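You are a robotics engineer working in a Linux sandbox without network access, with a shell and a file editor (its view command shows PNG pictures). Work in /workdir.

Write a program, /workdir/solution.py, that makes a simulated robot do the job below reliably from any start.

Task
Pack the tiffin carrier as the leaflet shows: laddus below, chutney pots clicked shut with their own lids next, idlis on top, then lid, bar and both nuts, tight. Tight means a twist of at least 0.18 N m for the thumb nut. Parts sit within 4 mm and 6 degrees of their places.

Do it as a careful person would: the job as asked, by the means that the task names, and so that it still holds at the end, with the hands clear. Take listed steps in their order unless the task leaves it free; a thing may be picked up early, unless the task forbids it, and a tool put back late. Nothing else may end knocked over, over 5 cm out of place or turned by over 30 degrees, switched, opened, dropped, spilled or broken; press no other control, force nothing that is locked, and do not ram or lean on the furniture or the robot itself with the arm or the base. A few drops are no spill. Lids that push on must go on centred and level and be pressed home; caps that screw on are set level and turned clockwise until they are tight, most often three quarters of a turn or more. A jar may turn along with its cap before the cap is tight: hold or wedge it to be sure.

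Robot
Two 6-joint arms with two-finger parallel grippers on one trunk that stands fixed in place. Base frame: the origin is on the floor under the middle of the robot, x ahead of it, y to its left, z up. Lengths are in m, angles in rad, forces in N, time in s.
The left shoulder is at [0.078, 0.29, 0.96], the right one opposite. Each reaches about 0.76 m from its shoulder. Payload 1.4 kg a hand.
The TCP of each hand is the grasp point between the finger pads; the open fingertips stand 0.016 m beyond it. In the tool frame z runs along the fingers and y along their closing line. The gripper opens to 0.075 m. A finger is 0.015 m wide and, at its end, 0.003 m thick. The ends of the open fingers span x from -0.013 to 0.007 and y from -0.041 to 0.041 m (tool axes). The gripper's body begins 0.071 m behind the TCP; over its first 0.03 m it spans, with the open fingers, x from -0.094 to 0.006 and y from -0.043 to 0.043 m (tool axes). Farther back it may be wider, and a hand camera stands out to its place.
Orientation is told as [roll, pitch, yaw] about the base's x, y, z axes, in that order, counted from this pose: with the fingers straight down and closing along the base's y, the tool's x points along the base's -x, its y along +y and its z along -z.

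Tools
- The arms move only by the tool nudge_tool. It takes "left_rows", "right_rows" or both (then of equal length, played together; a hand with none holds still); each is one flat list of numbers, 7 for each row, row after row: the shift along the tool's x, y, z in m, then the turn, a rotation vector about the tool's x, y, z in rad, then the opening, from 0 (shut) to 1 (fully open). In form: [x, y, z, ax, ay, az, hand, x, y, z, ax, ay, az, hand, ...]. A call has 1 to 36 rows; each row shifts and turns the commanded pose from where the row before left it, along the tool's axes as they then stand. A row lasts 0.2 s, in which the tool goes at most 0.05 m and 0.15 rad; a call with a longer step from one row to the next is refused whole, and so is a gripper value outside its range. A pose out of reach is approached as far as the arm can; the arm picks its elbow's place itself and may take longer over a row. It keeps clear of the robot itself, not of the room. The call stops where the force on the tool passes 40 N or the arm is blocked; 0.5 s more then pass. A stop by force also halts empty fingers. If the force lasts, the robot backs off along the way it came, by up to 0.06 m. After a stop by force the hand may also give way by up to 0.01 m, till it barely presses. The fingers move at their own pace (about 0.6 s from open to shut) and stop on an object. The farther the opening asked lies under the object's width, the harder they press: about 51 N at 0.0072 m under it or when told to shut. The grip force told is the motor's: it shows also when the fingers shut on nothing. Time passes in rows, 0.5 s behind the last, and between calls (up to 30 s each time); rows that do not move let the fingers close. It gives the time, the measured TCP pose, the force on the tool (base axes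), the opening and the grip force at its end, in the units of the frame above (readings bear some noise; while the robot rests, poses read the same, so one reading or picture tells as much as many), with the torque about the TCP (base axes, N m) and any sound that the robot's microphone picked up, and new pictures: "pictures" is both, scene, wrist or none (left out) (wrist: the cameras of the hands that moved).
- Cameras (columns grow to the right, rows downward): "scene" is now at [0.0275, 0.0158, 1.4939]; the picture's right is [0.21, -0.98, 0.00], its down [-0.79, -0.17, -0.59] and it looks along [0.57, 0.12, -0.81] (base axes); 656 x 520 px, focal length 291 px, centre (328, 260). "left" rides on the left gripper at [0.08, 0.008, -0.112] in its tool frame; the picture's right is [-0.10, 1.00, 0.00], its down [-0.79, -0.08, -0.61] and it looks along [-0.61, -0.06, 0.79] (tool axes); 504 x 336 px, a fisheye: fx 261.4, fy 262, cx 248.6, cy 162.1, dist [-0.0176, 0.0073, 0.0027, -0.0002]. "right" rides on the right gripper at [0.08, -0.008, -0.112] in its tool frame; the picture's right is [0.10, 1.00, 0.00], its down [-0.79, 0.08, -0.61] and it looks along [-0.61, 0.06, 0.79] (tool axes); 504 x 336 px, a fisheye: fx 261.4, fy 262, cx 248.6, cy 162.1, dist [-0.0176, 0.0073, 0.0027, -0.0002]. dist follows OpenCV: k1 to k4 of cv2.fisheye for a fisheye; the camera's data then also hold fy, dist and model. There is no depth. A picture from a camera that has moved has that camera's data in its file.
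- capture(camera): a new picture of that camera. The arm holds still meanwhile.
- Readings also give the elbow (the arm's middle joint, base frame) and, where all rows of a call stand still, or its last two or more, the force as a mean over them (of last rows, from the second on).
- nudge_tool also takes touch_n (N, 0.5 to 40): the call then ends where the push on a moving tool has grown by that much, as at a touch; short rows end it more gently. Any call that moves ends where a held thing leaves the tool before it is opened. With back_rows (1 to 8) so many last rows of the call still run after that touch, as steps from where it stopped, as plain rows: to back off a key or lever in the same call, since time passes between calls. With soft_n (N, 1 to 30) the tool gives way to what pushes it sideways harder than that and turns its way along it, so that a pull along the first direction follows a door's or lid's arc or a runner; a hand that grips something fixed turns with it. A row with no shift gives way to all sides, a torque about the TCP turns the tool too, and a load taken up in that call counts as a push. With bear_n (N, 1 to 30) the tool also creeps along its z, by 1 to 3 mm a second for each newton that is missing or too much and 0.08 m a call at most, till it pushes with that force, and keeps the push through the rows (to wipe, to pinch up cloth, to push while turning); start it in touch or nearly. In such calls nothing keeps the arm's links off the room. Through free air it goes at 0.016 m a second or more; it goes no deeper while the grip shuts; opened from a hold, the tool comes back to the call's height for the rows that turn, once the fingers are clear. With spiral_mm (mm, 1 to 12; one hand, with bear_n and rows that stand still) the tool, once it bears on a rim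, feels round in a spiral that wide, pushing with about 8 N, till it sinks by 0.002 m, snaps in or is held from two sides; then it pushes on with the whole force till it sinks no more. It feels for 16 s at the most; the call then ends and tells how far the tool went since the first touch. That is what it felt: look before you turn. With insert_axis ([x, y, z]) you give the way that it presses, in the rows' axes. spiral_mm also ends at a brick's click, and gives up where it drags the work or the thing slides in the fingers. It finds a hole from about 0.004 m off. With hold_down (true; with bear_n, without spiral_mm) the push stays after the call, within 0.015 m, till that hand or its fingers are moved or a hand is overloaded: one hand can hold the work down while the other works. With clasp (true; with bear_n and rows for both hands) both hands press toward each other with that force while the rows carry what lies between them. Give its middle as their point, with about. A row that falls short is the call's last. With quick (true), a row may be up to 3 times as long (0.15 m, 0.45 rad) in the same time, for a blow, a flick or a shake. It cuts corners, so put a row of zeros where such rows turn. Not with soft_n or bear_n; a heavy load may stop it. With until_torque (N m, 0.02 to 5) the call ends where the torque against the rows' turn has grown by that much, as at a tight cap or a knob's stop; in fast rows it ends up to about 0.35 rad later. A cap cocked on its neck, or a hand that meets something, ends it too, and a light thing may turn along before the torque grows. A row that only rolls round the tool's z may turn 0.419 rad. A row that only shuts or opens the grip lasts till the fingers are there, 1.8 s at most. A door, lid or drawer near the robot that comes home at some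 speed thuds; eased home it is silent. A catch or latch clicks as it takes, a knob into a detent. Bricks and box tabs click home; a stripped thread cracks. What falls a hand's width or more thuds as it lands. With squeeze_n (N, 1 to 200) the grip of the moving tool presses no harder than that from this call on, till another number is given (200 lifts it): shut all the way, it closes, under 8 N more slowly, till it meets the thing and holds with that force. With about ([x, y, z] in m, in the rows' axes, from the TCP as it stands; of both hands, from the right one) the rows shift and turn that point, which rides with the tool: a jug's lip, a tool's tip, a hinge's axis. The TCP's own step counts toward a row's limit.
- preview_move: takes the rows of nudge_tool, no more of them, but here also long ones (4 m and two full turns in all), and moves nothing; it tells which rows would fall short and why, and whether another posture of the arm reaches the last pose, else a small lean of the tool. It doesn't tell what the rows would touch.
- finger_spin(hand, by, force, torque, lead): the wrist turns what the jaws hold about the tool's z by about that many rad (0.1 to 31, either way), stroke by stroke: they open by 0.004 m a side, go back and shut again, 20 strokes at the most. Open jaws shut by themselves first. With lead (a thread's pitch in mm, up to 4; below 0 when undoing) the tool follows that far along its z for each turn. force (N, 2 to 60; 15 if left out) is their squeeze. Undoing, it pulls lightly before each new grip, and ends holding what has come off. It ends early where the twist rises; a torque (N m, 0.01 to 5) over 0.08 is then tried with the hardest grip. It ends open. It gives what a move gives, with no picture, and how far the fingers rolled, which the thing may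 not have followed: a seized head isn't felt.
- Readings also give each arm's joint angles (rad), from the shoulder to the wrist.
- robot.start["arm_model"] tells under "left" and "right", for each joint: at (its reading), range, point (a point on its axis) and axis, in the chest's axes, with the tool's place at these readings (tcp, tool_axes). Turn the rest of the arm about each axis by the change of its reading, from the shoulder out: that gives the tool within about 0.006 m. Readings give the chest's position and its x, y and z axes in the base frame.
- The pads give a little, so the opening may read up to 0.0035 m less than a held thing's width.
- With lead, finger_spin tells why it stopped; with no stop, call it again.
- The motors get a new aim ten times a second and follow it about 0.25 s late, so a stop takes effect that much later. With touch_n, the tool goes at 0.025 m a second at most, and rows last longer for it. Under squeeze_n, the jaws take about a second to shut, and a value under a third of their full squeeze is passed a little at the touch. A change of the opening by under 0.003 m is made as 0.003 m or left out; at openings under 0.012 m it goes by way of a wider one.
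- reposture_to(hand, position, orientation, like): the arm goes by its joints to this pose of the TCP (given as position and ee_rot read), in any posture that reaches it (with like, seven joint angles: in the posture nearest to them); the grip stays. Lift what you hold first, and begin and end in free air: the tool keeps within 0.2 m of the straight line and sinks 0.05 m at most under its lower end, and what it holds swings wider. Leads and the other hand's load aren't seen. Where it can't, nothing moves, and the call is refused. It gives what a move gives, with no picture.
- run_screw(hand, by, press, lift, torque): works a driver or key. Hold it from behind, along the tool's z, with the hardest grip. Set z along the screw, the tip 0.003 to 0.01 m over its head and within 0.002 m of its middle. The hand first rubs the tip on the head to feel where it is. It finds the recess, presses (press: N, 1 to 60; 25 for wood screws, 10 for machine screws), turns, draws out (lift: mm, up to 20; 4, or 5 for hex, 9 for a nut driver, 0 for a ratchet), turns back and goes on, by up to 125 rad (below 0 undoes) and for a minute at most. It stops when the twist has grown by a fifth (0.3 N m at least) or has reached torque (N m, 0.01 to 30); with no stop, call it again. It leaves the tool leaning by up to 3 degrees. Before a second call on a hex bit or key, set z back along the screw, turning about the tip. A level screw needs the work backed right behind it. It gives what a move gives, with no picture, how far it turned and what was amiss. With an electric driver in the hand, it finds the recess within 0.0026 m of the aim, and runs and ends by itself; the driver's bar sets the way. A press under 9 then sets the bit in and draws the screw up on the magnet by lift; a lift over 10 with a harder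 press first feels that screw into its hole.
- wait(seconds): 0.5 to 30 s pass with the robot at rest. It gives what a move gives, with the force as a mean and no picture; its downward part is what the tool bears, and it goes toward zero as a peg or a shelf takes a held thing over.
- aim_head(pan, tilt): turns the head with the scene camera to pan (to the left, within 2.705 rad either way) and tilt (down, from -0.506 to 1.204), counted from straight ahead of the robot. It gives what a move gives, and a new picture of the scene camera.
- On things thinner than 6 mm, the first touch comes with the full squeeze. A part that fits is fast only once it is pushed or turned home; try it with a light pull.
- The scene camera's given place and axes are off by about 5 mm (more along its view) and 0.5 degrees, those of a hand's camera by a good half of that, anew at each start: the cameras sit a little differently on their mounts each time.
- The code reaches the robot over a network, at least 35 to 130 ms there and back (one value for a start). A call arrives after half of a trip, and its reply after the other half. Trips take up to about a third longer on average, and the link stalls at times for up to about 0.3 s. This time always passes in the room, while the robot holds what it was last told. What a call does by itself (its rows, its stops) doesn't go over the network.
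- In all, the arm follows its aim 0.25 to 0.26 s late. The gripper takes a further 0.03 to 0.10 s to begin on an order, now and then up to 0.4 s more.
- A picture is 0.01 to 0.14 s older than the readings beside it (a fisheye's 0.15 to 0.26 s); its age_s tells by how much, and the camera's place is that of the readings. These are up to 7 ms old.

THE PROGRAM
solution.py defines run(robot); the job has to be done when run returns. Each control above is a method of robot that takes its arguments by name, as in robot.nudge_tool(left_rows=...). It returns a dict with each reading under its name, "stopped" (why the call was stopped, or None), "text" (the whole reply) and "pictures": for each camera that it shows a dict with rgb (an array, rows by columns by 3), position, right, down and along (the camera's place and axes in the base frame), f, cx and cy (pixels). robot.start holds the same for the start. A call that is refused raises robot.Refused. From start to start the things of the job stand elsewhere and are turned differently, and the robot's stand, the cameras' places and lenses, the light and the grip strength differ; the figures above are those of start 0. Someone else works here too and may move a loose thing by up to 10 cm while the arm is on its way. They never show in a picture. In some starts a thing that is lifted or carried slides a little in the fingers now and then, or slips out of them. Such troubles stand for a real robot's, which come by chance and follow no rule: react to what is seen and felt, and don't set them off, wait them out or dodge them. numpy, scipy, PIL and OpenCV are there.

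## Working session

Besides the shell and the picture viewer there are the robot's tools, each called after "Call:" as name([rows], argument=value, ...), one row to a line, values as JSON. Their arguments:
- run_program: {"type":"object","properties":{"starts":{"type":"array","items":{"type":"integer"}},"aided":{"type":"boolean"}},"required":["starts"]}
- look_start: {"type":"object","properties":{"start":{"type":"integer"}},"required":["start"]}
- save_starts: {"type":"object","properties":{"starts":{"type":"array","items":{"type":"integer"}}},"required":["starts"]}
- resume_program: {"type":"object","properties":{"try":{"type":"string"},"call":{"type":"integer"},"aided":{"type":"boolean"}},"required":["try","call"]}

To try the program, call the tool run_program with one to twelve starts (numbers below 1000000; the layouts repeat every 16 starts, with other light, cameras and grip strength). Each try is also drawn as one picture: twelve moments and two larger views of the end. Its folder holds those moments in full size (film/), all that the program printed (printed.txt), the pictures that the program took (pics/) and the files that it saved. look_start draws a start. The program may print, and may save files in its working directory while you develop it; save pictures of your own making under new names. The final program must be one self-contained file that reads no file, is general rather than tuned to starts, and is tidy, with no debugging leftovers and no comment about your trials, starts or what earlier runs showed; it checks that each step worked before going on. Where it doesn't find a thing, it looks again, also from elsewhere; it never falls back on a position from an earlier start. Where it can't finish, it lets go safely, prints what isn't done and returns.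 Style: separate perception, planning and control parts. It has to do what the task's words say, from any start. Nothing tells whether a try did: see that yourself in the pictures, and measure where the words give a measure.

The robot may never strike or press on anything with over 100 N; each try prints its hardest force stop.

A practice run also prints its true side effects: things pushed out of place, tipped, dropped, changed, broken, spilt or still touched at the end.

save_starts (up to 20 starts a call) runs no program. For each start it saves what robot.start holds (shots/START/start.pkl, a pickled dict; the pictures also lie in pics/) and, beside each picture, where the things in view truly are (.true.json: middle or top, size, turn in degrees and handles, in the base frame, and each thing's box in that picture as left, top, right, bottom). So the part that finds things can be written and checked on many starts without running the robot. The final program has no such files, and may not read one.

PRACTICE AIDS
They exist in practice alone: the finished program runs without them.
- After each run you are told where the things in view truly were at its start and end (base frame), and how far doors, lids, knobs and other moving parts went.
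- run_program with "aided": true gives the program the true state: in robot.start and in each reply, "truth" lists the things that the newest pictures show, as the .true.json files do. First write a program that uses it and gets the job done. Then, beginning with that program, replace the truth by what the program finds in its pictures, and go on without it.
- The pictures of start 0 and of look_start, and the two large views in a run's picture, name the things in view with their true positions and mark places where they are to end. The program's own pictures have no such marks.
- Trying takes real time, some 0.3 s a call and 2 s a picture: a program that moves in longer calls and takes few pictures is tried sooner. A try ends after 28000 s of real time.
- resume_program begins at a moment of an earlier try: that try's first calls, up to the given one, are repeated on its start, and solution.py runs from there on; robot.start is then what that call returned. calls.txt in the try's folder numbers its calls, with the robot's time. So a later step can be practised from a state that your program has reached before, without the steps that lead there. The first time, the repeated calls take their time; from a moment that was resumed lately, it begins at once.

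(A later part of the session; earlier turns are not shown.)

```bash
cd /workdir && cat src/h_job.py src/i_steps.py
```

```text
# =====================================================================================
# Surveying: looking round for the trays, the frame and the parts.
# =====================================================================================

PARKED = {"left": (0.14, 0.48, 0.99, 0.0, 0.0, 0.9), "right": (0.21, -0.30, 1.0, 0.0, 0.0, 0.0)}
PARTS = {"left": [(Tin(), 3), (Lid(), 1)],
         "right": [(Laddu(), 4), (Idli(), 4), (Cap("red"), 1), (Cap("green"), 1), (Pot("red"), 1), (Pot("green"), 1),
                   (Bar(), 1), (Nut(), 2)]}


class Surveyor:
    def __init__(self, robot):
        self.robot = robot
        self.world = World(robot.start)
        self.planner = Planner(self.world)
        self.hands = {name: Hand(robot, self.world, self.planner, name) for name in HANDS}
        self.trays, self.frame, self.seat_votes = {}, None, {}

    # ---- looking round ----

    def park(self, hand):
        hand.go(hand_pose(PARKED[hand.name]))

    def overview(self, pan=0.1, tilt=0.98):
        reply = self.robot.aim_head(pan=pan, tilt=tilt)
        self.hands["left"].take_readings(reply)
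        picture = self.world.develop("scene", reply["pictures"]["scene"])
        self.world.observe(picture, 3)
        return picture

    def find_layout(self):
        world = self.world
        for hand in self.hands.values():
            self.park(hand)
        for pan, tilt in ((0.1, 0.98), (0.35, 0.9), (-0.2, 0.9), (0.1, 1.15)):
            picture = self.overview(pan, tilt)
            for T in world.find_trays(picture):
                if all(gap(T, tray.pose)[0] > 0.2 for tray in world.all(Tray)):
                    world.track(picture, world.add(Tray(), T, on_level(0.01, 0.04)), 3)
            if len(world.all(Tray)) == 2:
                self.trays = dict(zip(HANDS, sorted(world.all(Tray), key=lambda tray: -tray.pose[1, 3])))
                middle = np.mean([tray.pose[:3, 3] for tray in self.trays.values()], 0)
                for T in world.find(picture, Frame(), middle, 0.24, TABLE_Z):
                    if world.ground(T[:3, 3]) == TABLE_Z:
                        self.frame = world.add(Frame(), T, on_level(0.005, 0.1))
                        self.frame.packed = True
                        world.track(picture, self.frame)
                        self.planner.unknown_top = TABLE_Z + TRAY_FLOOR + HANDLE_Z + HANDLE_R
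                        return
        raise Setback("the trays and the frame were not found")

    def stock(self, side):
        return [thing for thing in self.world.things if any(thing.part is part for part, _ in PARTS[side])]

    def missing(self, side, credit=0):
        counts = [(part, count - sum(t.part is part and t.credit >= credit for t in self.world.things))
                  for part, count in PARTS[side]]
        return [(part, count) for part, count in counts if count > 0]

    def take_stock(self, picture, side):
        world = self.world
        for thing in self.stock(side):
            if thing.credit <= 0 or thing.sight == "missed" and thing.credit < 3:
                world.remove(thing)
        for part, count in self.missing(side):
            for T in world.find(picture, part, self.trays[side].pose[:3, 3], 0.2):
                if count > 0 and world.is_vacant(part, T):
                    world.track(picture, world.add(part, T, first_spread(part)))
                    count -= 1
        for tin in world.all(Tin):
            if tin.sight == "seen":
                self.seat_votes[tin] = self.seat_votes.get(tin, 0.0) + world.seat_evidence(picture, tin)

    def tour(self, hand, point, distances, count, tries=2):
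        """Yields pictures of a point from several sides."""
        for view in self.planner.viewpoints(hand.name, point, distances, count, hand.opening):
            if hand.arm.slack(view) > 0.03:
                try:
                    hand.go(view)
                except Setback:
                    continue
                yield hand.look(tries)

    def calibrate(self, side):
        """Fixes an arm's errors by the edges of its tray, till several views in a row agree."""
        hand, tray = self.hands[side], self.trays[side]
        before = self.world.state()
        for _ in range(3):
            agreed = 0
            for count in (1, 4):
                for _ in self.tour(hand, tray.pose[:3, 3] - 0.08 * EX, (0.29, 0.38), count, 3):
                    agreed += 1 if tray.sight == "seen" and tray.share > 0.65 else -1
            if agreed >= 3:
                return
            self.world.restore(before)
        raise Setback(f"the {side} hand's camera does not show its tray where it should")

    def survey(self, side):
        """Looks at a tray from many sides: this finds its parts and calibrates the arm further."""
        hand, tray = self.hands[side], self.trays[side]
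        self.calibrate(side)
        for offset, count in ((0.01, 4), (0.08, 2), (-0.03, 3), (0.1, 3), (0.03, 4)):
            for picture in self.tour(hand, tray.pose[:3, 3] + offset * EX, (0.22, 0.33), count):
                self.take_stock(picture, side)
            if not self.missing(side, credit=2):
                break
        if self.missing(side, credit=1):
            raise Setback("not found: " + ", ".join(part.name for part, _ in self.missing(side, credit=1)))
        list(self.tour(hand, self.frame.pose[:3, 3] + 0.04 * EZ, (0.26, 0.38), 2, 3))
        self.park(hand)


# =====================================================================================
# Handling: picking things up, fitting them, and making good what goes wrong.
# =====================================================================================

COARSE = Tolerance(0.003, 0.01, 0.05, 0.06)
ROUGH = Tolerance(0.002, 0.005, 0.03, 0.04)
FAIR = Tolerance(0.0009, 0.0012, 0.025, 0.02)
LOOSE = Tolerance(0.001, 0.0012, 0.04, 0.1)
CLOSE = Tolerance(0.0007, 0.0015, 0.025, 0.008)
CENTRED = Tolerance(0.0005, 0.0015, 0.025, 0.1)


class Handler(Surveyor):
    def __init__(self, robot):
        super().__init__(robot)
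        self.busy = self.hands["right"]     # the hand that is at work
        self.goal = None                    # of what it carries

    def use(self, name):
        """The hand for the next step; the other one makes way."""
        if self.busy.name != name:
            self.park(self.busy)
            self.world.loosen(self.world.group(self.frame), on_level(0.002, 0.01))
        self.busy = self.hands[name]
        return self.busy

    def both_hands(self):
        return self.busy, self.hands[other_hand(self.busy.name)]

    def park_both(self):
        for hand in self.both_hands():
            self.park(hand)

    # ---- keeping track ----

    def look(self, hand, tries=1):
        """Takes a picture; what is not where it should be is looked for near there."""
        world, load = self.world, hand.held
        if load and load.part.period:
            world.loosen([load], SLIDE, hand.at)
        picture = hand.look(tries)
        if load and load.share < CLEAR_SHARE and not load.covered:
            world.regain(picture, load, 5 * SLIDE, hand.at, sinking=load.part.hole is None)
        for thing in world.things:
            loose = not (thing.packed or thing.holder or isinstance(thing.part, Tray))
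            if loose and thing.sight == "missed" and gap(hand.at, thing.pose)[0] < 0.25:
                world.refind(picture, thing)
        return picture

    def locate(self, hand, thing):
        """Looks round for a thing, first from where it would show best if it had stayed put."""
        views = self.planner.poses_facing(hand.name, thing.pose[:3, 3], (0.17, 0.27), hand.opening)
        view = self.planner.clearest(hand.name, views[:30], [thing], hand.opening)
        if view is not None:
            hand.go(view)
            self.look(hand, 3)
            if thing.sight == "seen":
                return
        places = [(thing.pose[:3, 3], 4)] + [(other.pose[:3, 3], 3) for other in (self.trays[hand.name], self.frame)]
        for place, count in places:
            for picture in self.tour(hand, place + 0.02 * EZ, (0.22, 0.36), count):
                if thing.sight == "seen" or self.world.refind(picture, thing, 0.2, place):
                    return
        raise Missing(thing)

    def confirm(self, hand, thing, place):
        """Makes sure that a thing still stands at this place."""
        self.look(hand)
        distance, angle = gap(place, thing.pose)
        if thing.sight == "missed":
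            raise Missing(thing)
        if distance > 0.008 or thing.part.period and angle > 0.12:
            raise Setback(f"the {thing} has been moved")

    def carrier(self):
        return [thing for thing in self.world.things if thing.packed and not thing.covered]

    def hover(self, hand, place, seen=False):
        """Goes to a pose over the carrier, which place() works out, and makes sure that the carrier is there."""
        hand.go(place(), 0.02 if hand.held else 0.028)
        self.look(hand, 2)
        wide = [thing for thing in self.carrier() if thing.part.radius > 0.05]
        if not (seen or any(thing.sight == "seen" for thing in wide)):
            self.locate(hand, max(wide, key=lambda thing: thing.pose[2, 3]))
            hand.go(place(), 0.02)
            self.look(hand, 2)
        hand.way_out = hand.at[2, 3]

    # ---- picking up and putting down ----

    def pick(self, hand, thing, hold, lift):
        place = thing.pose
        hand.come_out()
        hand.opening = min(hand.opening, thing.opening)
        hand.go(shifted(place @ hold, EZ * (lift if thing.packed and not thing.part.period else HOVER)))
        hand.set_grip(thing.opening, hand.squeeze)
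        self.confirm(hand, thing, place)
        hand.way_out = hand.at[2, 3]
        hand.settle(shifted(thing.pose @ hold, EZ * (hand.at - thing.pose @ hold)[2, 3]), COARSE, tries=2)
        hand.straight(shifted(thing.pose @ hold, EZ * 0.001))
        hand.settle(thing.pose @ hold, FAIR, tries=6)
        self.confirm(hand, thing, place)
        if thing.packed:
            hand.way_out = hand.at[2, 3] + lift
        hand.shut_on(thing, hold)
        hand.come_out()
        self.look(hand, 2)

    def fetch(self, hand, things, goals):
        """Picks up one of these things, unless the hand has one; gives it and its goal."""
        if not hand.held:
            self.pick(hand, *self.planner.best_hold(hand.name, things, goals)[1:], goals[0].lift)
        self.goal = self.planner.best_goal(hand.name, hand.held, goals)
        return hand.held, self.goal

    def peek(self, hand, T):
        """Looks past a wide load at the carrier from beside a pose, till a view changes little; tells if it showed."""
        shifts = [r * heading(a) + z * EZ for r, z in ((0.05, 0.005), (0.08, 0.01)) for a in np.arange(12) * np.pi / 6]
        views, seen = np.array([shifted(T, by) for by in shifts]), False
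        for _ in range(3):
            view, before = self.planner.clearest(hand.name, views, self.carrier(), hand.width), self.frame.pose
            if view is None:
                break
            hand.go(view, 0.02)
            self.world.loosen(self.world.group(self.frame), on_level(0.001, 0.01))
            self.look(hand, 3)
            seen |= any(thing.sight == "seen" for thing in self.carrier())
            distance, angle = gap(before, self.frame.pose)
            if distance < 0.0025 and angle < 0.012:
                break
            views = views[np.linalg.norm(views[:, :3, 3] - view[:3, 3], axis=1) > 0.045]
        return seen

    def approach(self, hand, goal):
        """Carries a thing to above its goal."""
        def place():
            return hand.bringing(goal.above(goal.lift))

        self.hover(hand, place, hand.held.part.radius > 0.05 and self.peek(hand, place()))
        hand.settle(place(), ROUGH, hand.held.pose[:3, 3], 4)

    def height(self, thing, goal, points=np.zeros((1, 3))):
        """How high the highest of these points of a thing stands over its place at the goal."""
        return (apply(inverse(goal.pose) @ self.world.where(thing), points) - points)[..., 2].max()

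    def dip_through(self, hand, goal, height, before, beyond, tolerance, point):
        """Takes exact aim with a held thing from a little farther up, and dips it through a height over its goal."""
        def start():
            return hand.before_dip(hand.bringing(goal.above(height)), before, point)

        tolerance = tolerance.along(-hand.swing(point) / hand.swing(point)[2])
        hand.straight(start())
        for _ in range(3):
            self.look(hand, 3)
            if tolerance.allows(hand.at, start(), point):
                break
            hand.settle(start(), tolerance, point)
        if hand.held.sight == "missed":
            raise Setback(f"the {hand.held} has shifted in the fingers")
        hand.dip((apply(hand.at, point) - apply(hand.bringing(goal.above(height)), point))[2] + beyond, point)

    def enter(self, hand, goal, mouth, holes):
        """Brings the holes of a held part over the rods' tips, which it meets this high over its goal."""
        thing, part, misses = hand.held, hand.held.part, []
        point, tolerance = apply(thing.pose, holes.mean(0)), CLOSE if part.period else CENTRED
        view = unit((inverse(goal.pose) @ hand.at)[:3, 0] * [1, 1, 0])
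        for _ in range(4 if part.period else 10):
            aim = goal.moved(pose(p=next_try(misses, part.catch, view)))
            self.world.loosen([self.frame], on_level(0.0004, 0.004) * isinstance(part, Nut))
            self.dip_through(hand, aim, mouth, part.sight, 0.0085, tolerance, point)
            self.look(hand)
            if 0.0025 < mouth - self.height(thing, goal, holes) < 0.006:
                hand.dip(0.004, point)
                self.look(hand)
            if mouth - self.height(thing, goal, holes) > 0.0055:
                return
            misses.append(apply(inverse(goal.pose) @ self.world.where(thing), holes.mean(0)))
            hand.dip(-0.008 - part.sight, point)
        self.world.loosen(self.world.group(self.frame), on_level(0.002, 0.03))
        raise Setback(f"the {thing} does not go onto the rods")

    def lower(self, hand, goal, tolerance, overshoot):
        """Takes a held thing straight down to its goal. In a tin, its mirror images would mislead the eye."""
        thing = hand.held
        hand.straight(hand.bringing(goal.above(0.007)), free=False)
        thing.covered = not thing.part.period
        self.look(hand)
        thing.covered = False
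        hand.settle(hand.bringing(goal.above(0.006)), tolerance, thing.pose[:3, 3], 8)
        hand.straight(hand.bringing(goal.above(-overshoot)), 0.004, free=False)

    def leave(self, hand, goal, spread, drop=0.004):
        """Lets go of a thing that is no higher than this over its goal, and looks where it has come to rest."""
        thing = hand.held
        if self.height(thing, goal) > drop:
            raise Setback(f"the {thing} does not go all the way down")
        hand.let_go()
        self.world.put(thing, goal.pose, spread, goal.base)
        self.world.loosen(self.world.group(self.frame), on_level(0.0005, 0.004))
        hand.come_out()
        picture = self.look(hand, 2)
        if thing.sight != "seen":
            self.world.regain(picture, thing, 2.5 * spread)
        if thing.sight != "seen":
            self.locate(hand, thing)

    @staticmethod
    def sits_at(thing, goal):
        off, part = move_of(inverse(goal.pose) @ thing.pose), thing.part
        return (thing.sight == "seen" and np.hypot(*off[:2]) < part.play and abs(off[2]) < 0.75 * part.play
                and np.linalg.norm(off[3:6 if part.period else 5]) < 0.08)

    def approve(self, thing, goal):
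        """Counts a thing as packed for good, if it is seen to sit at its goal."""
        if not self.sits_at(thing, goal):
            raise Setback(f"the {thing} does not sit right")
        thing.done = True

    def set_down(self, hand, goal):
        """Sets what the hand holds on the table or a tray."""
        thing = hand.held
        hand.go(hand.bringing(goal.above(goal.lift)), 0.016)
        self.look(hand, 2)
        hand.way_out = hand.at[2, 3] + 0.02
        self.lower(hand, goal, ROUGH, 0.002)
        hand.let_go()
        self.world.set_down(thing)
        hand.come_out()
        self.locate(hand, thing)

    def put_back(self, hand):
        self.goal = None
        self.set_down(hand, self.planner.best_goal(hand.name, hand.held, [Goal(None, hand.held.home, HOVER)]))

    # ---- setbacks ----

    def recover(self, setback, let_go):
        """Gets the hands into the open, finds again what has gone missing, and puts a load back if told to."""
        hand, goal, missing = self.busy, self.goal, getattr(setback, "thing", None)
        if hand.has_lost_load():
            missing = hand.held
            if goal and goal.base and np.hypot(*(self.world.where(missing) - goal.pose)[:2, 3]) < 0.015:
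                self.world.put(missing, goal.pose, np.array([0.003, 0.003, 0.003, 0.03, 0.03, 0.0]), goal.base)
            else:
                self.world.set_down(missing)
        for each in self.both_hands():
            each.come_out()
        if missing and not missing.holder:
            self.locate(hand, missing)
        elif hand.held and let_go:
            self.put_back(hand)

    def persist(self, step, *arguments, tries=7):
        """Does a step, and tries it again after setbacks; every other time with a fresh hold."""
        setback = None
        for attempt in range(tries):
            try:
                if setback:
                    self.recover(setback, attempt % 2 == 0)
                return step(*arguments)
            except Setback as latest:
                print(latest)
                setback = latest
        raise setback

    def withdraw(self):
        """Puts back what a hand still holds, or else opens it low over where that came from, and parks both hands."""
        def clear():
            self.recover(None, True)
            self.park_both()

        def give_up():
            hand = self.busy
            if hand.held:
                hand.go(hand.bringing(shifted(hand.held.home, 0.003 * EZ)), 0.012)
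                hand.let_go()
            for hand in self.hands.values():
                hand.set_grip(MAX_OPENING if hand.way_out is None else hand.width + 0.012)
                hand.rise(0.05)

        for attempt in (clear, clear, clear, give_up):
            try:
                return attempt()
            except Exception as trouble:
                print(f"the hands are not clear: {trouble}")
```

```bash
cd /workdir && cat src/j_pack.py src/c_parts.py
```

```text
# =====================================================================================
# The steps of the leaflet.
# =====================================================================================

SNUG_TWIST, TIGHT_TWIST = 0.12, 0.30
WIND_STEP = 0.025
NUT_OPENING = Nut.width + Nut.release
GRIPPING = Tolerance(0.0012, 0.002, 0.04, 0.15)


class Packer(Handler):
    def __init__(self, robot):
        super().__init__(robot)
        self.stack = []         # what has been threaded on the rods
        self.nuts = {}          # by the side of their rod
        self.tight = set()      # the hands whose nut has been felt to be tight

    def to_do(self, kind, colour=None):
        """The things of a kind that are yet to be packed; one that lies amiss in the carrier comes first."""
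        things = [thing for thing in self.world.all(kind) if not thing.done and colour in (None, thing.part.colour)]
        return [thing for thing in things if thing.packed] or things

    def sort_tins(self):
        self.planner.unknown_top = TABLE_Z
        tins = sorted(self.world.all(Tin), key=lambda tin: -self.seat_votes.get(tin, 0.0))
        for tin in tins:
            tin.part = PotTin() if tin is tins[0] else DividedTin()

    def table_edge(self, y):
        """How far ahead the table begins."""
        world, picture = self.world, self.overview()
        first_tray = min(tray.pose[0, 3] for tray in self.trays.values()) - TRAY_HALF_X
        places, wood, free = world.top_view(picture, "wood", np.array([first_tray - 0.04, y, TABLE_Z]), 0.09)
        wooden = wood.sum(1) > 0.8 * free.sum(1) + 10
        return places[wooden.argmax(), 0, 0] + 0.01 if wooden.any() else first_tray

    def work_spot(self):
        """Where both arms reach over the frame."""
        y = max(apply(self.trays["right"].pose, [-0.13, TRAY_HALF_Y, 0])[1] + 0.085, -0.06)
        spot = np.array([max(self.table_edge(y) + 0.07, 0.27), y, TABLE_Z])
        return flat_pose(*spot, bearing(spot - self.world.arms["right"].kin.shoulder) - np.pi / 2)

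    def place_frame(self):
        frame, goal = self.frame, Goal(None, self.work_spot(), 0.03)
        for _ in range(4):
            distance, angle = min((gap(frame.pose @ T, goal.pose) for T in frame.part.turns()), key=lambda g: g[1])
            if distance < 0.015 and angle < 0.15 and not frame.holder:
                return
            name = frame.holder or max(HANDS, key=lambda name: self.planner.best_hold(name, [frame], [goal])[0])
            hand = self.use(name)
            self.set_down(hand, self.fetch(hand, [frame], [goal])[1])
        raise Setback("the frame does not stay where it is put")

    def thread(self, name, kind):
        """Puts a tin, the lid or the bar on the rods, down onto what is there."""
        hand, things = self.use(name), self.to_do(kind)
        part = things[0].part
        z = PLATE_H + TIN_STEP * min(len(self.stack), 3) + (LID_EAR_Z if kind is Bar else 0.0)
        mouth, holes = ROD_TOP - part.hole - z, grid([-ROD_X, ROD_X], [0], [part.hole])
        thing, goal = self.fetch(hand, things, [Goal(self.frame, pose(p=EZ * z), mouth + 0.014)])
        self.approach(hand, goal)
        self.enter(hand, goal, mouth, holes)
        self.lower(hand, goal, FAIR, 0.003)
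        for covered in self.carrier():
            covered.covered = not covered.part.period
        self.leave(hand, goal, np.array([0.001, 0.001, 0.0015, 0.015, 0.015, 0.012]))
        self.approve(thing, goal)
        self.stack.append(thing)

    def add_food(self, kind):
        """Puts a laddu or an idli into the free quarter of the top tin that is hardest to reach."""
        hand, tin, things = self.use("right"), self.stack[-1], self.to_do(kind)
        part = things[0].part
        taken = [apply(inverse(tin.pose), thing.pose[:3, 3]) for thing in self.world.all(kind) if thing.done]
        places = [place for place in FOOD_RING * heading((np.arange(4) + 0.5) * np.pi / 2)
                  if not any((np.sign(place[:2]) == np.sign(other[:2])).all() for other in taken)]
        rests = [Goal(tin, pose(p=place + EZ * TIN_FLOOR), 0.0) for place in places]
        if things[0].packed and any(self.sits_at(things[0], rest) for rest in rests):
            things[0].done = True
            return
        quarters = [[Goal(tin, pose(p=place + EZ * (TIN_FLOOR + drop)), TIN_H + 0.004, 0.5 * drop)
                     for drop in part.drops] for place in places]
        goals = min(quarters, key=lambda g: self.planner.goal_ease(hand.name, part, g[1], part.holds(), things).max())
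        thing, goal = self.fetch(hand, things, goals)
        self.approach(hand, goal)
        self.lower(hand, goal, LOOSE, 0.0)
        hand.settle(hand.bringing(goal.pose), LOOSE, thing.pose[:3, 3], 8)
        if np.hypot(*(self.world.where(thing) - goal.pose)[:2, 3]) > 0.0025:
            raise Setback(f"the {thing} does not get to its place")
        drop = goal.offset[2, 3] - TIN_FLOOR
        rest = goal.moved(pose(p=-EZ * drop))
        self.leave(hand, rest, np.array([0.0015, 0.0015, 0.001, 0.0, 0.0, 0.0]), drop + 0.003)
        self.approve(thing, rest)

    def add_pot(self, colour):
        hand, tin = self.use("right"), self.stack[-1]
        side = np.sign(tin.pose[1, 0]) * (1 if colour == "green" else -1)
        goals = [Goal(tin, pose(p=[side * SEAT_X, 0, TIN_FLOOR]), TIN_H + 0.008)]
        pot, goal = self.fetch(hand, self.to_do(Pot, colour), goals)
        self.approach(hand, goal)
        self.lower(hand, goal, FAIR, 0.002)
        self.leave(hand, goal, np.array([0.001, 0.001, 0.001, 0.01, 0.01, 0.0]), 0.0025)
        self.approve(pot, goal)

    def close_pot(self, colour):
        """Sets a pot's own lid on it, and presses it till it clicks."""
        hand, (cap,) = self.use("right"), self.to_do(Cap, colour)
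        pot = next(pot for pot in self.world.all(Pot) if pot.part.colour == colour)
        if not (hand.clicked and cap.packed):
            hand.clicked = False
            self.set_cap(hand, cap, pot)
            self.click(hand, cap, pot)
        if not hand.clicked:
            raise Setback(f"the {cap} did not click")
        cap.done = True

    def set_cap(self, hand, cap, pot):
        _, goal = self.fetch(hand, [cap], [Goal(pot, pose(p=EZ * (POT_H - CAP_SKIRT)), 0.045)])
        if pot.covered:
            pot.covered = False
            self.world.loosen([pot], on_level(0.0015, 0.0))
        self.approach(hand, goal)
        self.dip_through(hand, goal, CAP_SKIRT, 0.003, 0.0025, CENTRED, cap.pose[:3, 3])
        pot.covered = True
        self.leave(hand, goal, np.array([0.001, 0.001, 0.002, 0.03, 0.03, 0.0]), CAP_SKIRT + 0.003)

    def click(self, hand, cap, pot):
        """Presses on the middle of a pot's lid with the shut fingers, harder each time."""
        if lean_of(cap.pose) > 0.12:
            raise Setback(f"the {cap} lies askew")
        push = inverse(cap.pose) @ self.planner.best_push(hand.name, apply(cap.pose, EZ * CAP_H), [pot, cap])
        hand.opening = 0.0
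        self.hover(hand, lambda: shifted(cap.pose @ push, 0.025 * EZ))
        hand.straight(shifted(cap.pose @ push, 0.004 * EZ))
        hand.settle(shifted(cap.pose @ push, 0.003 * EZ), LOOSE, FINGERTIP[0], 5)
        hand.straight(shifted(cap.pose @ push, -0.002 * EZ), 0.004, free=False)
        for force in (12, 20, 26, 32, 36):
            if not hand.clicked:
                hand.press(force, FINGERTIP[0])
        hand.come_out()
        self.world.loosen([cap], np.array([0.0005, 0.0005, 0.002, 0.02, 0.02, 0.0]))
        self.look(hand, 2)

    # ---- the nuts ----

    def add_nut(self, side):
        """Sets a nut on a rod, where it slides down to the thread."""
        hand, self.frame.part = self.use("right"), StackedFrame()
        rod = Goal(self.frame, pose(p=[side * ROD_X, 0, ROD_TOP - NUT_SLIDE]), NUT_SLIDE + 0.017)
        nut, goal = self.fetch(hand, self.to_do(Nut), [rod])
        self.approach(hand, goal)
        self.planner.rod_views.append(-hand.at[:3, 0])
        self.enter(hand, goal, NUT_SLIDE, np.zeros((1, 3)))
        self.nuts[side] = nut
        hand.let_go()
        self.world.put(nut, goal.pose, np.array([0.001, 0.001, 0.001, 0.01, 0.01, 0.0]), self.frame)
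        nut.done = True

    def nut_gap(self, nut):
        """How far a nut has yet to go down its rod."""
        return nut.pose[2, 3] - (self.frame.pose[2, 3] + ROD_TOP - NUT_SLIDE - NUT_TRAVEL)

    def reach_round(self, hand, nut, hold):
        """Brings the open fingers round a nut; gives the point of the hand that lies on its axis."""
        point = inverse(hold)[:3, 3]
        hand.relax()
        hand.set_grip(NUT_OPENING, hand.squeeze)
        if np.linalg.norm(apply(hand.at, point) - nut.pose[:3, 3]) < 0.012:
            hand.spin(hand_coordinates(nut.pose @ hold)[5] - hand_coordinates(hand.at)[5], point)
            hand.relax()
        else:
            self.world.loosen(self.world.group(self.frame), on_level(0.002, 0.01))
            self.hover(hand, lambda: shifted(nut.pose @ hold, EZ * HOVER))
        hand.way_out = (nut.pose @ hold)[2, 3] + HOVER
        distance, angle = gap(hand.at, nut.pose @ hold)
        if distance > 0.003 or angle > 0.07:
            hand.straight(nut.pose @ hold)
        self.world.loosen(self.world.group(self.frame), on_level(0.001, 0.01))
        self.look(hand)
        hand.settle(nut.pose @ hold, GRIPPING, point, 3)
        return point

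    def pinch_nut(self, hand, nut, squeeze):
        hand.set_grip(0.0, squeeze)
        if not hand.grips(nut.part):
            raise Missing(nut)

    def run_down(self, side, spare):
        """Turns a nut, stroke by stroke, till it bears on the bar or is only a spare distance short of it."""
        if side not in self.nuts or not self.nuts[side].done:
            self.add_nut(side)
        nut, stops, turned = self.nuts[side], 0, 0.0
        hand = self.use(self.planner.turning_hand(nut))
        while self.nut_gap(nut) > spare:
            if turned > 10 * 2 * np.pi:
                raise Setback("the nut does not go down its rod")
            hold, angle = self.planner.stroke(hand.name, nut, NUT_OPENING, np.pi)
            point = self.reach_round(hand, nut, hold)
            self.pinch_nut(hand, nut, LIGHT_SQUEEZE)
            turned += max(angle, 1.5)
            try:
                hand.spin(-angle, point, 3.0, until_torque=SNUG_TWIST)
            except Stopped:
                stops += 1
                if self.nut_gap(nut) < 0.0015 * stops:
                    return
            else:
                nut.pose, stops = shifted(nut.pose, -EZ * PITCH * angle / (2 * np.pi)), 0
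            self.world.loosen([nut], np.array([0, 0, 0.0002, 0, 0, 0]))

    def steady(self, hand, nut, other_nut):
        """Holds the carrier by a nut, out of the way of the hand that is to turn the other nut."""
        hand.come_out()
        self.reach_round(hand, nut, self.planner.steadying_hold(hand.name, nut, NUT_OPENING, other_nut.pose[:3, 3]))
        self.pinch_nut(hand, nut, FULL_SQUEEZE)

    def tighten(self, name):
        """One hand turns the nut on its side till the twist, beyond that of the empty hand, is well over
        what is asked. The other hand holds the other nut, so that the carrier does not turn along."""
        nuts = dict(zip(HANDS, sorted(self.nuts.values(), key=lambda nut: -nut.pose[1, 3])))
        hand, nut, helper, turned = self.hands[name], nuts[name], self.hands[other_hand(name)], 0.0
        self.busy = helper
        self.steady(helper, nuts[helper.name], nut)
        self.busy = hand
        hand.come_out()
        for _ in range(8):
            hold, angle = self.planner.stroke(name, nut, NUT_OPENING, 1.4)
            point = self.reach_round(hand, nut, hold)
            idle = np.mean(list(hand.wind(point, WIND_STEP, 6))[2:])
            hand.relax()
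            self.pinch_nut(hand, nut, FULL_SQUEEZE)
            twists = [0.0, 0.0]
            for twist in hand.wind(point, WIND_STEP, int(angle / WIND_STEP) - 6):
                twists, turned = twists + [twist - idle], turned + WIND_STEP
                if turned > 0.35:
                    self.tight.discard(helper.name)
                if np.median(twists[-3:]) > TIGHT_TWIST:
                    hand.relax()
                    self.tight.add(name)
                    return
        raise Setback("the nut does not get tight")

    def tighten_nuts(self):
        """Tightens the nuts in turn: one that has gone far may have eased the other."""
        self.park_both()
        for name in ("right", "left") * 4:
            if name not in self.tight:
                self.tighten(name)
        if len(self.tight) < 2:
            raise Setback("the nuts do not stay tight")

    def steps(self):
        """What is to be done, in the order of the leaflet: a name, a method and its arguments."""
        colours = ("green", "red")
        return ([("finding the trays and the frame", self.find_layout)]
                + [(f"finding the parts on the {side}", self.survey, side) for side in ("right", "left")]
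                + [("telling the tins apart", self.sort_tins), ("setting the frame ready", self.place_frame),
                   ("the bottom tin", self.thread, "left", DividedTin)]
                + [(f"laddu {count}", self.add_food, Laddu) for count in range(1, 5)]
                + [("the pot tin", self.thread, "left", PotTin)]
                + [(f"the {colour} pot", self.add_pot, colour) for colour in colours]
                + [(f"the {colour} pot's lid", self.close_pot, colour) for colour in colours]
                + [("the top tin", self.thread, "left", DividedTin)]
                + [(f"idli {count}", self.add_food, Idli) for count in range(1, 5)]
                + [("the lid", self.thread, "left", Lid), ("the bar", self.thread, "right", Bar)]
                + [("putting on a nut", self.run_down, side, 0.001) for side in (1, -1)]
                + [("running a nut down", self.run_down, side, -0.002) for side in (-1, 1)]
                + [("tightening the nuts", self.tighten_nuts)])


def run(robot):
    packer = Packer(robot)
    steps = packer.steps()
    try:
        while steps:
            packer.persist(*steps[0][1:])
            steps.pop(0)
        print("the tiffin carrier is packed")
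    except Exception as trouble:
        print(f"{trouble}; not done: " + ", ".join(name for name, *_ in steps))
    packer.withdraw()
# =====================================================================================
# The parts. Each has its origin in the middle of its underside and its x along the
# line of the rods. An outline is a list of edges: points, directions along the edge,
# outward directions, and the shade in which the part stands out from what lies behind.
# Its bulk is a list of upright cans: x, y, inner radius, outer radius, bottom, top.
# =====================================================================================

TABLE_Z = 0.74
TRAY_HALF_X, TRAY_HALF_Y, TRAY_RIM, TRAY_FLOOR = 0.160, 0.155, 0.0146, 0.004
ROD_X, ROD_R, TIP_R, ROD_TOP, THREAD_START = 0.0685, 0.0029, 0.0027, 0.181, 0.161
PLATE_R, PLATE_H, LUG_X, LUG_Y = 0.0603, 0.0088, 0.079, 0.012
TIN_R, TIN_H, TIN_WALL, TIN_FLOOR, DIVIDER_H = 0.0586, 0.0477, 0.002, 0.006, 0.017
EAR_R, HOLE_R, EAR_H, TIN_EAR_Z, LID_EAR_Z = 0.0088, 0.0035, 0.003, 0.044, 0.0063
LID_R, LID_EDGE, KNOB_R, KNOB_TOP = 0.0587, 0.0041, 0.0169, 0.0185
LADDU_R, LADDU_CUP = 0.0168, 0.002
IDLI_R, IDLI_H = 0.0192, 0.023
POT_R, POT_FOOT, POT_H, SEAT_X, SEAT_R, SEAT_H = 0.0214, 0.0209, 0.0267, 0.027, 0.024, 0.009
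CAP_R, CAP_H, CAP_SKIRT = 0.0247, 0.0096, 0.004
BAR_X, BAR_Y, BAR_TOP, BAR_HOLE_R = 0.0788, 0.0104, 0.0145, 0.0036
HANDLE_X, HANDLE_R, HANDLE_Z = 0.021, 0.007, 0.048
NUT_R, NUT_H, BORE_R, COLLAR_R, COLLAR_H = 0.01265, 0.018, 0.0032, 0.009, 0.0049
NUT_SLIDE, NUT_TRAVEL, PITCH = 0.008, 0.006, 0.001     # a nut slides onto its rod, then is screwed down
TIN_STEP, FOOD_RING = 0.045, 0.0323
TILTS = np.arange(0.0, 0.95, 0.1)       # how far the fingers may lean away from the arm


def ring(centre, radius, shade, count, arc=(0.0, 2 * np.pi), out=1):
    a = arc[0] + (arc[1] - arc[0]) * (np.arange(count) + 0.5) / count
    return centre + radius * heading(a), heading(a + np.pi / 2), out * heading(a), shade


def line(a, b, out, shade, count):
    a, b = np.asarray(a, float), np.asarray(b, float)
    t = (np.arange(count)[:, None] + 0.5) / count
    return a + t * (b - a), np.tile(unit(b - a), (count, 1)), np.tile(unit(out), (count, 1)), shade


def cylinder_sides(eye, a, b, radius, shade, count):
    """The two straight edges of a cylinder's silhouette."""
    axis = unit(b - a)
    toward = eye - a - axis * ((eye - a) @ axis)
    cosine = min(radius / np.linalg.norm(toward), 1.0)
    outs = [cosine * unit(toward) + s * np.sqrt(1 - cosine ** 2) * np.cross(axis, unit(toward)) for s in (1, -1)]
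    return [line(a + radius * out, b + radius * out, out, shade, count) for out in outs]


def rounded(eye, radius, height, shade, count, arc=np.pi):
    """Silhouette of a ball, or of a disc with a round edge, up to an angle either side of its top."""
    centre = EZ * height / 2
    view = unit(eye - centre)
    side = unit(np.cross(EZ + 0.001 * EX, view))
    a = arc * (2 * np.arange(count)[:, None] + 1 - count) / count
    out = np.cos(a) * np.cross(view, side) + np.sin(a) * side
    for _ in range(3):
        points = centre + (radius - height / 2) * unit(out * [1, 1, 0]) + height / 2 * out
        rays = unit(eye - points)
        out = unit(out - rays * (out * rays).sum(1, keepdims=True))
    return points, np.cross(rays, out), out, shade


def ear_edges(z):
    edges = []
    for a in (0.0, np.pi):
        centre = ROD_X * heading(a) + EZ * z
        edges += [ring(centre, EAR_R, "shiny", 18, (a - 2.2, a + 2.2)), ring(centre, HOLE_R, "shiny", 10, out=-1)]
    return edges


def rim_edges(radius, z):
    return [ring(EZ * z, radius, "steel", 36, (a + 0.2, a + np.pi - 0.2)) for a in (0.0, np.pi)]


def pinches(c, inset, lowest=0.002):
    """Hand poses (rows of coordinates) with the pads on a point, this far from the fingers' ends."""
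    T = hand_pose(c) @ pose(p=[0.4 * inset - 0.0005, 0, inset - FINGERTIP[0, 2]])
    T[:, 2, 3] += np.maximum(lowest - carried(T, np.c_[FINGERTIP, [0, 0]])[..., 2].min(1), 0)
    return T


def upright_pinches(z, inset, lowest=0.002, rolls=(0.0,)):
    return pinches(grid([0], [0], [z], rolls, -TILTS, [0]), inset, lowest)


class Part:
    name = ""
    period = None       # turn after which the part looks the same; None if it is round
    plain = 0           # how many points at the head of its outline do not tell how it is turned
    radius = 0.0
    height = 0.0
    face = 0.0          # height at which it shows as a patch of its colour
    floor = None        # height at which a small thing would lie on it
    colour = "grey"
    weight = 0.0
    width = 0.0         # between the fingers
    squeeze = FULL_SQUEEZE
    spare = 0.014       # by how much the fingers stand wider on their way to it
    release = 0.0045    # and when they leave it
    hole = None         # height at which it first meets the rods, if it goes on them
    catch = 0.0015      # how far off a rod may be and still slip in
    sight = 0.004       # from how far above the rods' tips it is aimed
    drops = (0.0,)      # heights over its place from which it may be let go
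    play = 0.004        # how far from its place it may be seen

    def __repr__(self):
        return self.name

    def turns(self):
        """The turns after which it looks the same."""
        return np.array([flat_pose(0, 0, 0, a) for a in np.arange(0, 2 * np.pi - 0.01, self.period or np.pi / 12)])

    def holds(self):
        """Poses of a hand that holds it, but for those turns."""
        raise NotImplementedError

    def fittings(self):
        """Further cans that a hand must keep off."""
        return []

    def outline(self, eye):
        raise NotImplementedError

    def cans(self):
        return [(0, 0, 0, self.radius, 0, self.height)]


class Tray(Part):
    name, period, radius, height, colour = "tray", np.pi, TRAY_HALF_X, TRAY_RIM, "purple"

    def outline(self, eye):
        x, y, z, c = TRAY_HALF_X, TRAY_HALF_Y, TRAY_RIM, 0.025
        return ([line((s * x, c - y, z), (s * x, y - c, z), s * EX, "purple", 24) for s in (1, -1)]
                + [line((c - x, s * y, z), (x - c, s * y, z), s * EY, "purple", 24) for s in (1, -1)])

    def cans(self):
        return []


class Frame(Part):
    name, period, plain, radius, height, face = "frame", np.pi, 60, PLATE_R, PLATE_H, PLATE_H
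    width, spare, release, weight = 2 * ROD_R, 0.024, 0.016, 4.6

    def fittings(self):
        return [(s * ROD_X, 0, 0, ROD_R + 0.004, 0, ROD_TOP + 0.002) for s in (1, -1)]

    def holds(self):
        """On a rod, closing about along the line of the rods, so that it cannot swing between the pads."""
        yaws = np.radians(np.r_[-120:-59:15, 60:121:15])
        return pinches(grid([ROD_X], [0], [0.145], [0], -TILTS[1::2], yaws), 0.010)

    def outline(self, eye):
        edges = [ring(EZ * PLATE_H, PLATE_R, "steel", 30, (a + 0.3, a + np.pi - 0.3)) for a in (0.0, np.pi)]
        for s in (1, -1):
            near, end, foot = (np.array([s * x, 0, PLATE_H]) for x in (PLATE_R + 0.003, LUG_X, ROD_X))
            edges.append(line(end - 0.009 * EY, end + 0.009 * EY, s * EX, "steel", 5))
            edges += [line(near + t * LUG_Y * EY, end + t * LUG_Y * EY, t * EY, "steel", 5) for t in (1, -1)]
            thread, tip = (foot + EZ * (z - PLATE_H) for z in (THREAD_START, ROD_TOP))
            edges += cylinder_sides(eye, thread + 0.002 * EZ, tip - 0.002 * EZ, ROD_R, "steel", 8)
            edges.append(ring(tip, 0.7 * ROD_R, "steel", 3, bearing(foot - eye) + np.array([-0.6, 0.6])))
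        return edges

    def cans(self):
        return ([(0, 0, 0, PLATE_R, 0, PLATE_H)]
                + [(s * ROD_X, 0, 0, r, 0, z) for s in (1, -1) for r, z in ((LUG_Y, PLATE_H), (ROD_R, ROD_TOP))])


class StackedFrame(Frame):
    """The frame under the full stack, where the tips of its rods are all that counts."""

    plain, radius = 0, ROD_R

    def outline(self, eye):
        edges = []
        for tip in grid([-ROD_X, ROD_X], [0], [ROD_TOP]):
            edges.append(ring(tip, TIP_R, "dazzling", 7, bearing(tip - eye) + np.array([-1.4, 1.4])))
            edges += cylinder_sides(eye, tip - 0.008 * EZ, tip - 0.001 * EZ, ROD_R, "shiny", 8)
        return edges


class Tin(Part):
    name, period, plain, radius, height, face = "tin", np.pi, 72, TIN_R, TIN_H, TIN_H
    width, spare, release, weight, hole, floor = 0.004, 0.022, 0.008, 0.8, TIN_EAR_Z - EAR_H, TIN_FLOOR

    def holds(self):
        a, side, tilt = grid(np.radians(np.arange(60, 121, 10)), [1, -1], TILTS).T
        wall = (TIN_R - TIN_WALL) * heading(a) + EZ * (TIN_H - 0.014)
        return pinches(np.c_[wall, 0 * a, -tilt, a + side * np.pi / 2], 0.006)

    def outline(self, eye):
        return rim_edges(TIN_R, TIN_H) + ear_edges(TIN_EAR_Z)

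    def cans(self):
        return ([(0, 0, TIN_R - TIN_WALL, TIN_R, 0, TIN_H), (0, 0, 0, TIN_R, 0, TIN_FLOOR)]
                + [(s * ROD_X, 0, HOLE_R, EAR_R, TIN_EAR_Z - EAR_H, TIN_EAR_Z) for s in (1, -1)])


class DividedTin(Tin):
    name = "divided tin"

    def fittings(self):
        return [(*xy, 0, 0.0015, 0, DIVIDER_H) for t in np.linspace(-0.054, 0.054, 28) for xy in ((t, 0), (0, t))]


class PotTin(Tin):
    name = "pot tin"


class Lid(Part):
    name, period, plain, radius, height, face = "lid", np.pi, 72, LID_R, KNOB_TOP, LID_EDGE
    width, release, weight, hole, floor = 2 * KNOB_R, 0.010, 0.5, LID_EAR_Z - EAR_H, LID_EDGE

    def holds(self):
        return pinches(grid([0], [0], [0.013], [0], -TILTS, np.arange(12) * np.pi / 12), 0.003, 0.0085)

    def outline(self, eye):
        return rim_edges(LID_R, LID_EDGE) + ear_edges(LID_EAR_Z)

    def cans(self):
        return ([(0, 0, 0, LID_R, 0, LID_EDGE), (0, 0, 0, KNOB_R, 0, KNOB_TOP)]
                + [(s * ROD_X, 0, HOLE_R, EAR_R, LID_EAR_Z - EAR_H, LID_EAR_Z) for s in (1, -1)])


class Laddu(Part):
    name, radius, height, face, colour = "laddu", LADDU_R, 2 * LADDU_R, LADDU_R, "orange"
    width, squeeze, drops, play = 2 * LADDU_R, SOFT_SQUEEZE, (0.001, 0.004), 0.007

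    def holds(self):
        return upright_pinches(LADDU_R, 0.003, rolls=(-0.1, 0.0, 0.1))

    def outline(self, eye):
        return [rounded(eye, LADDU_R, 2 * LADDU_R, "orange", 32)]

    def cans(self):
        return [(0, 0, 0, LADDU_R * r, 0, LADDU_R * (1 + h)) for r, h in ((1, 0.4), (0.85, 0.75), (0.55, 1))]


class Idli(Part):
    name, radius, height, face, colour = "idli", IDLI_R, IDLI_H, IDLI_H / 2, "white"
    width, squeeze, drops, play = 2 * IDLI_R, SOFT_SQUEEZE, (0.005, 0.008), 0.007

    def holds(self):
        return upright_pinches(IDLI_H / 2, 0.003, rolls=(-0.14, 0.0, 0.14))

    def outline(self, eye):
        return [rounded(eye, IDLI_R, IDLI_H, "pale", 30, 2.3)]

    def cans(self):
        return [(0, 0, 0, IDLI_R, 0, 0.7 * IDLI_H), (0, 0, 0, 0.75 * IDLI_R, 0, IDLI_H)]


class Pot(Part):
    radius, height, face = POT_R, POT_H, POT_H / 2
    width, squeeze, spare = 2 * POT_R, LIGHT_SQUEEZE, 0.012

    def __init__(self, colour):
        self.name, self.colour = colour + " pot", colour

    def holds(self):
        return upright_pinches(POT_H - 0.008, 0.005)

    def outline(self, eye):
        a = bearing(eye)
        return [ring(EZ * POT_H, POT_R, self.colour, 32, (a + 1.1, a + 2 * np.pi - 1.1)),
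                ring(EZ * 0.0, POT_FOOT, self.colour, 12, (a - 1.35, a + 1.35))]


class Cap(Part):
    radius, height, face = CAP_R, CAP_H, CAP_H / 2
    width, squeeze, spare = 2 * CAP_R, LIGHT_SQUEEZE, 0.011

    def __init__(self, colour):
        self.name, self.colour = colour + " pot lid", colour

    def holds(self):
        return upright_pinches(0.005, 0.003, 0.0015)

    def outline(self, eye):
        a = bearing(eye)
        return [ring(EZ * CAP_H, CAP_R, self.colour, 28, (a + 1.2, a + 2 * np.pi - 1.2)),
                ring(EZ * 0.0, CAP_R, self.colour, 18, (a - 1.3, a + 1.3))]


class Bar(Part):
    name, period, radius, height, face = "bar", np.pi, BAR_Y, BAR_TOP, BAR_TOP
    width, release, weight, hole = 0.052, 0.010, 0.5, 0.0

    def holds(self):
        return pinches(grid([0], [0], [HANDLE_Z - 0.004], [0], -TILTS, [np.pi / 2]), 0.008)

    def outline(self, eye):
        x, y, z = BAR_X, BAR_Y, BAR_TOP
        edges = [line((-x, s * y, z), (x, s * y, z), s * EY, "steel", 24) for s in (1, -1)]
        edges += [line((s * x, -y, z), (s * x, y, z), s * EX, "steel", 8) for s in (1, -1)]
        edges += [ring(np.array([s * ROD_X, 0, z]), BAR_HOLE_R, "dark", 10) for s in (1, -1)]
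        ends = [np.array([s * 0.8 * HANDLE_X, 0, HANDLE_Z]) for s in (1, -1)]
        return edges + cylinder_sides(eye, *ends, HANDLE_R, "dark", 8)

    def cans(self):
        bottom, top = HANDLE_Z - HANDLE_R, HANDLE_Z + HANDLE_R
        return ([(x, 0, 0, BAR_Y, 0, BAR_TOP) for x in np.linspace(-ROD_X, ROD_X, 9)]
                + [(x, 0, 0, HANDLE_R, bottom, top) for x in np.linspace(-0.018, 0.018, 5)])


class Nut(Part):
    name, radius, height, face, colour = "nut", NUT_R, NUT_H, NUT_H / 2, "black"
    width, release, hole, catch, sight = 2 * NUT_R, 0.012, 0.0, 0.001, 0.015

    def holds(self):
        return pinches(grid([0], [0], [0.011], [0], [-0.4, -0.5, -0.6, -0.7], [0]), 0.003, 0.006)

    @staticmethod
    def turning_holds():
        """At these leans the wrist stays about over the nut while the hand turns round it."""
        return pinches(grid([0], [0], [0.011], [0], [-0.25, -0.35, -0.15, -0.5, -0.6, -0.7, -0.8], [0]), 0.003, 0.006)

    def outline(self, eye):
        a, across = bearing(eye), np.linspace(-0.9, 0.9, 18) * NUT_R
        depths = [np.sqrt(np.maximum(r ** 2 - across ** 2, 0)) for r in (NUT_R, COLLAR_R)]
        collar = (depths[1] > 0.003) & (depths[0] - depths[1] < COLLAR_H * np.hypot(*eye[:2]) / eye[2])
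        r, z = np.where(collar, [[COLLAR_R], [0.0]], [[NUT_R], [COLLAR_H]])[..., None]
        out = heading(a + np.arcsin(across / r[:, 0]))
        return [ring(EZ * NUT_H, NUT_R, "steel", 18, (a + 1.9, a + 2 * np.pi - 1.9)),
                ring(EZ * NUT_H, BORE_R, "dark", 10),
                (r * out + z * EZ, np.cross(EZ, out), out, "dark")]

    def cans(self):
        return [(0, 0, 0, COLLAR_R, 0, COLLAR_H), (0, 0, 0, NUT_R, COLLAR_H, NUT_H)]
```

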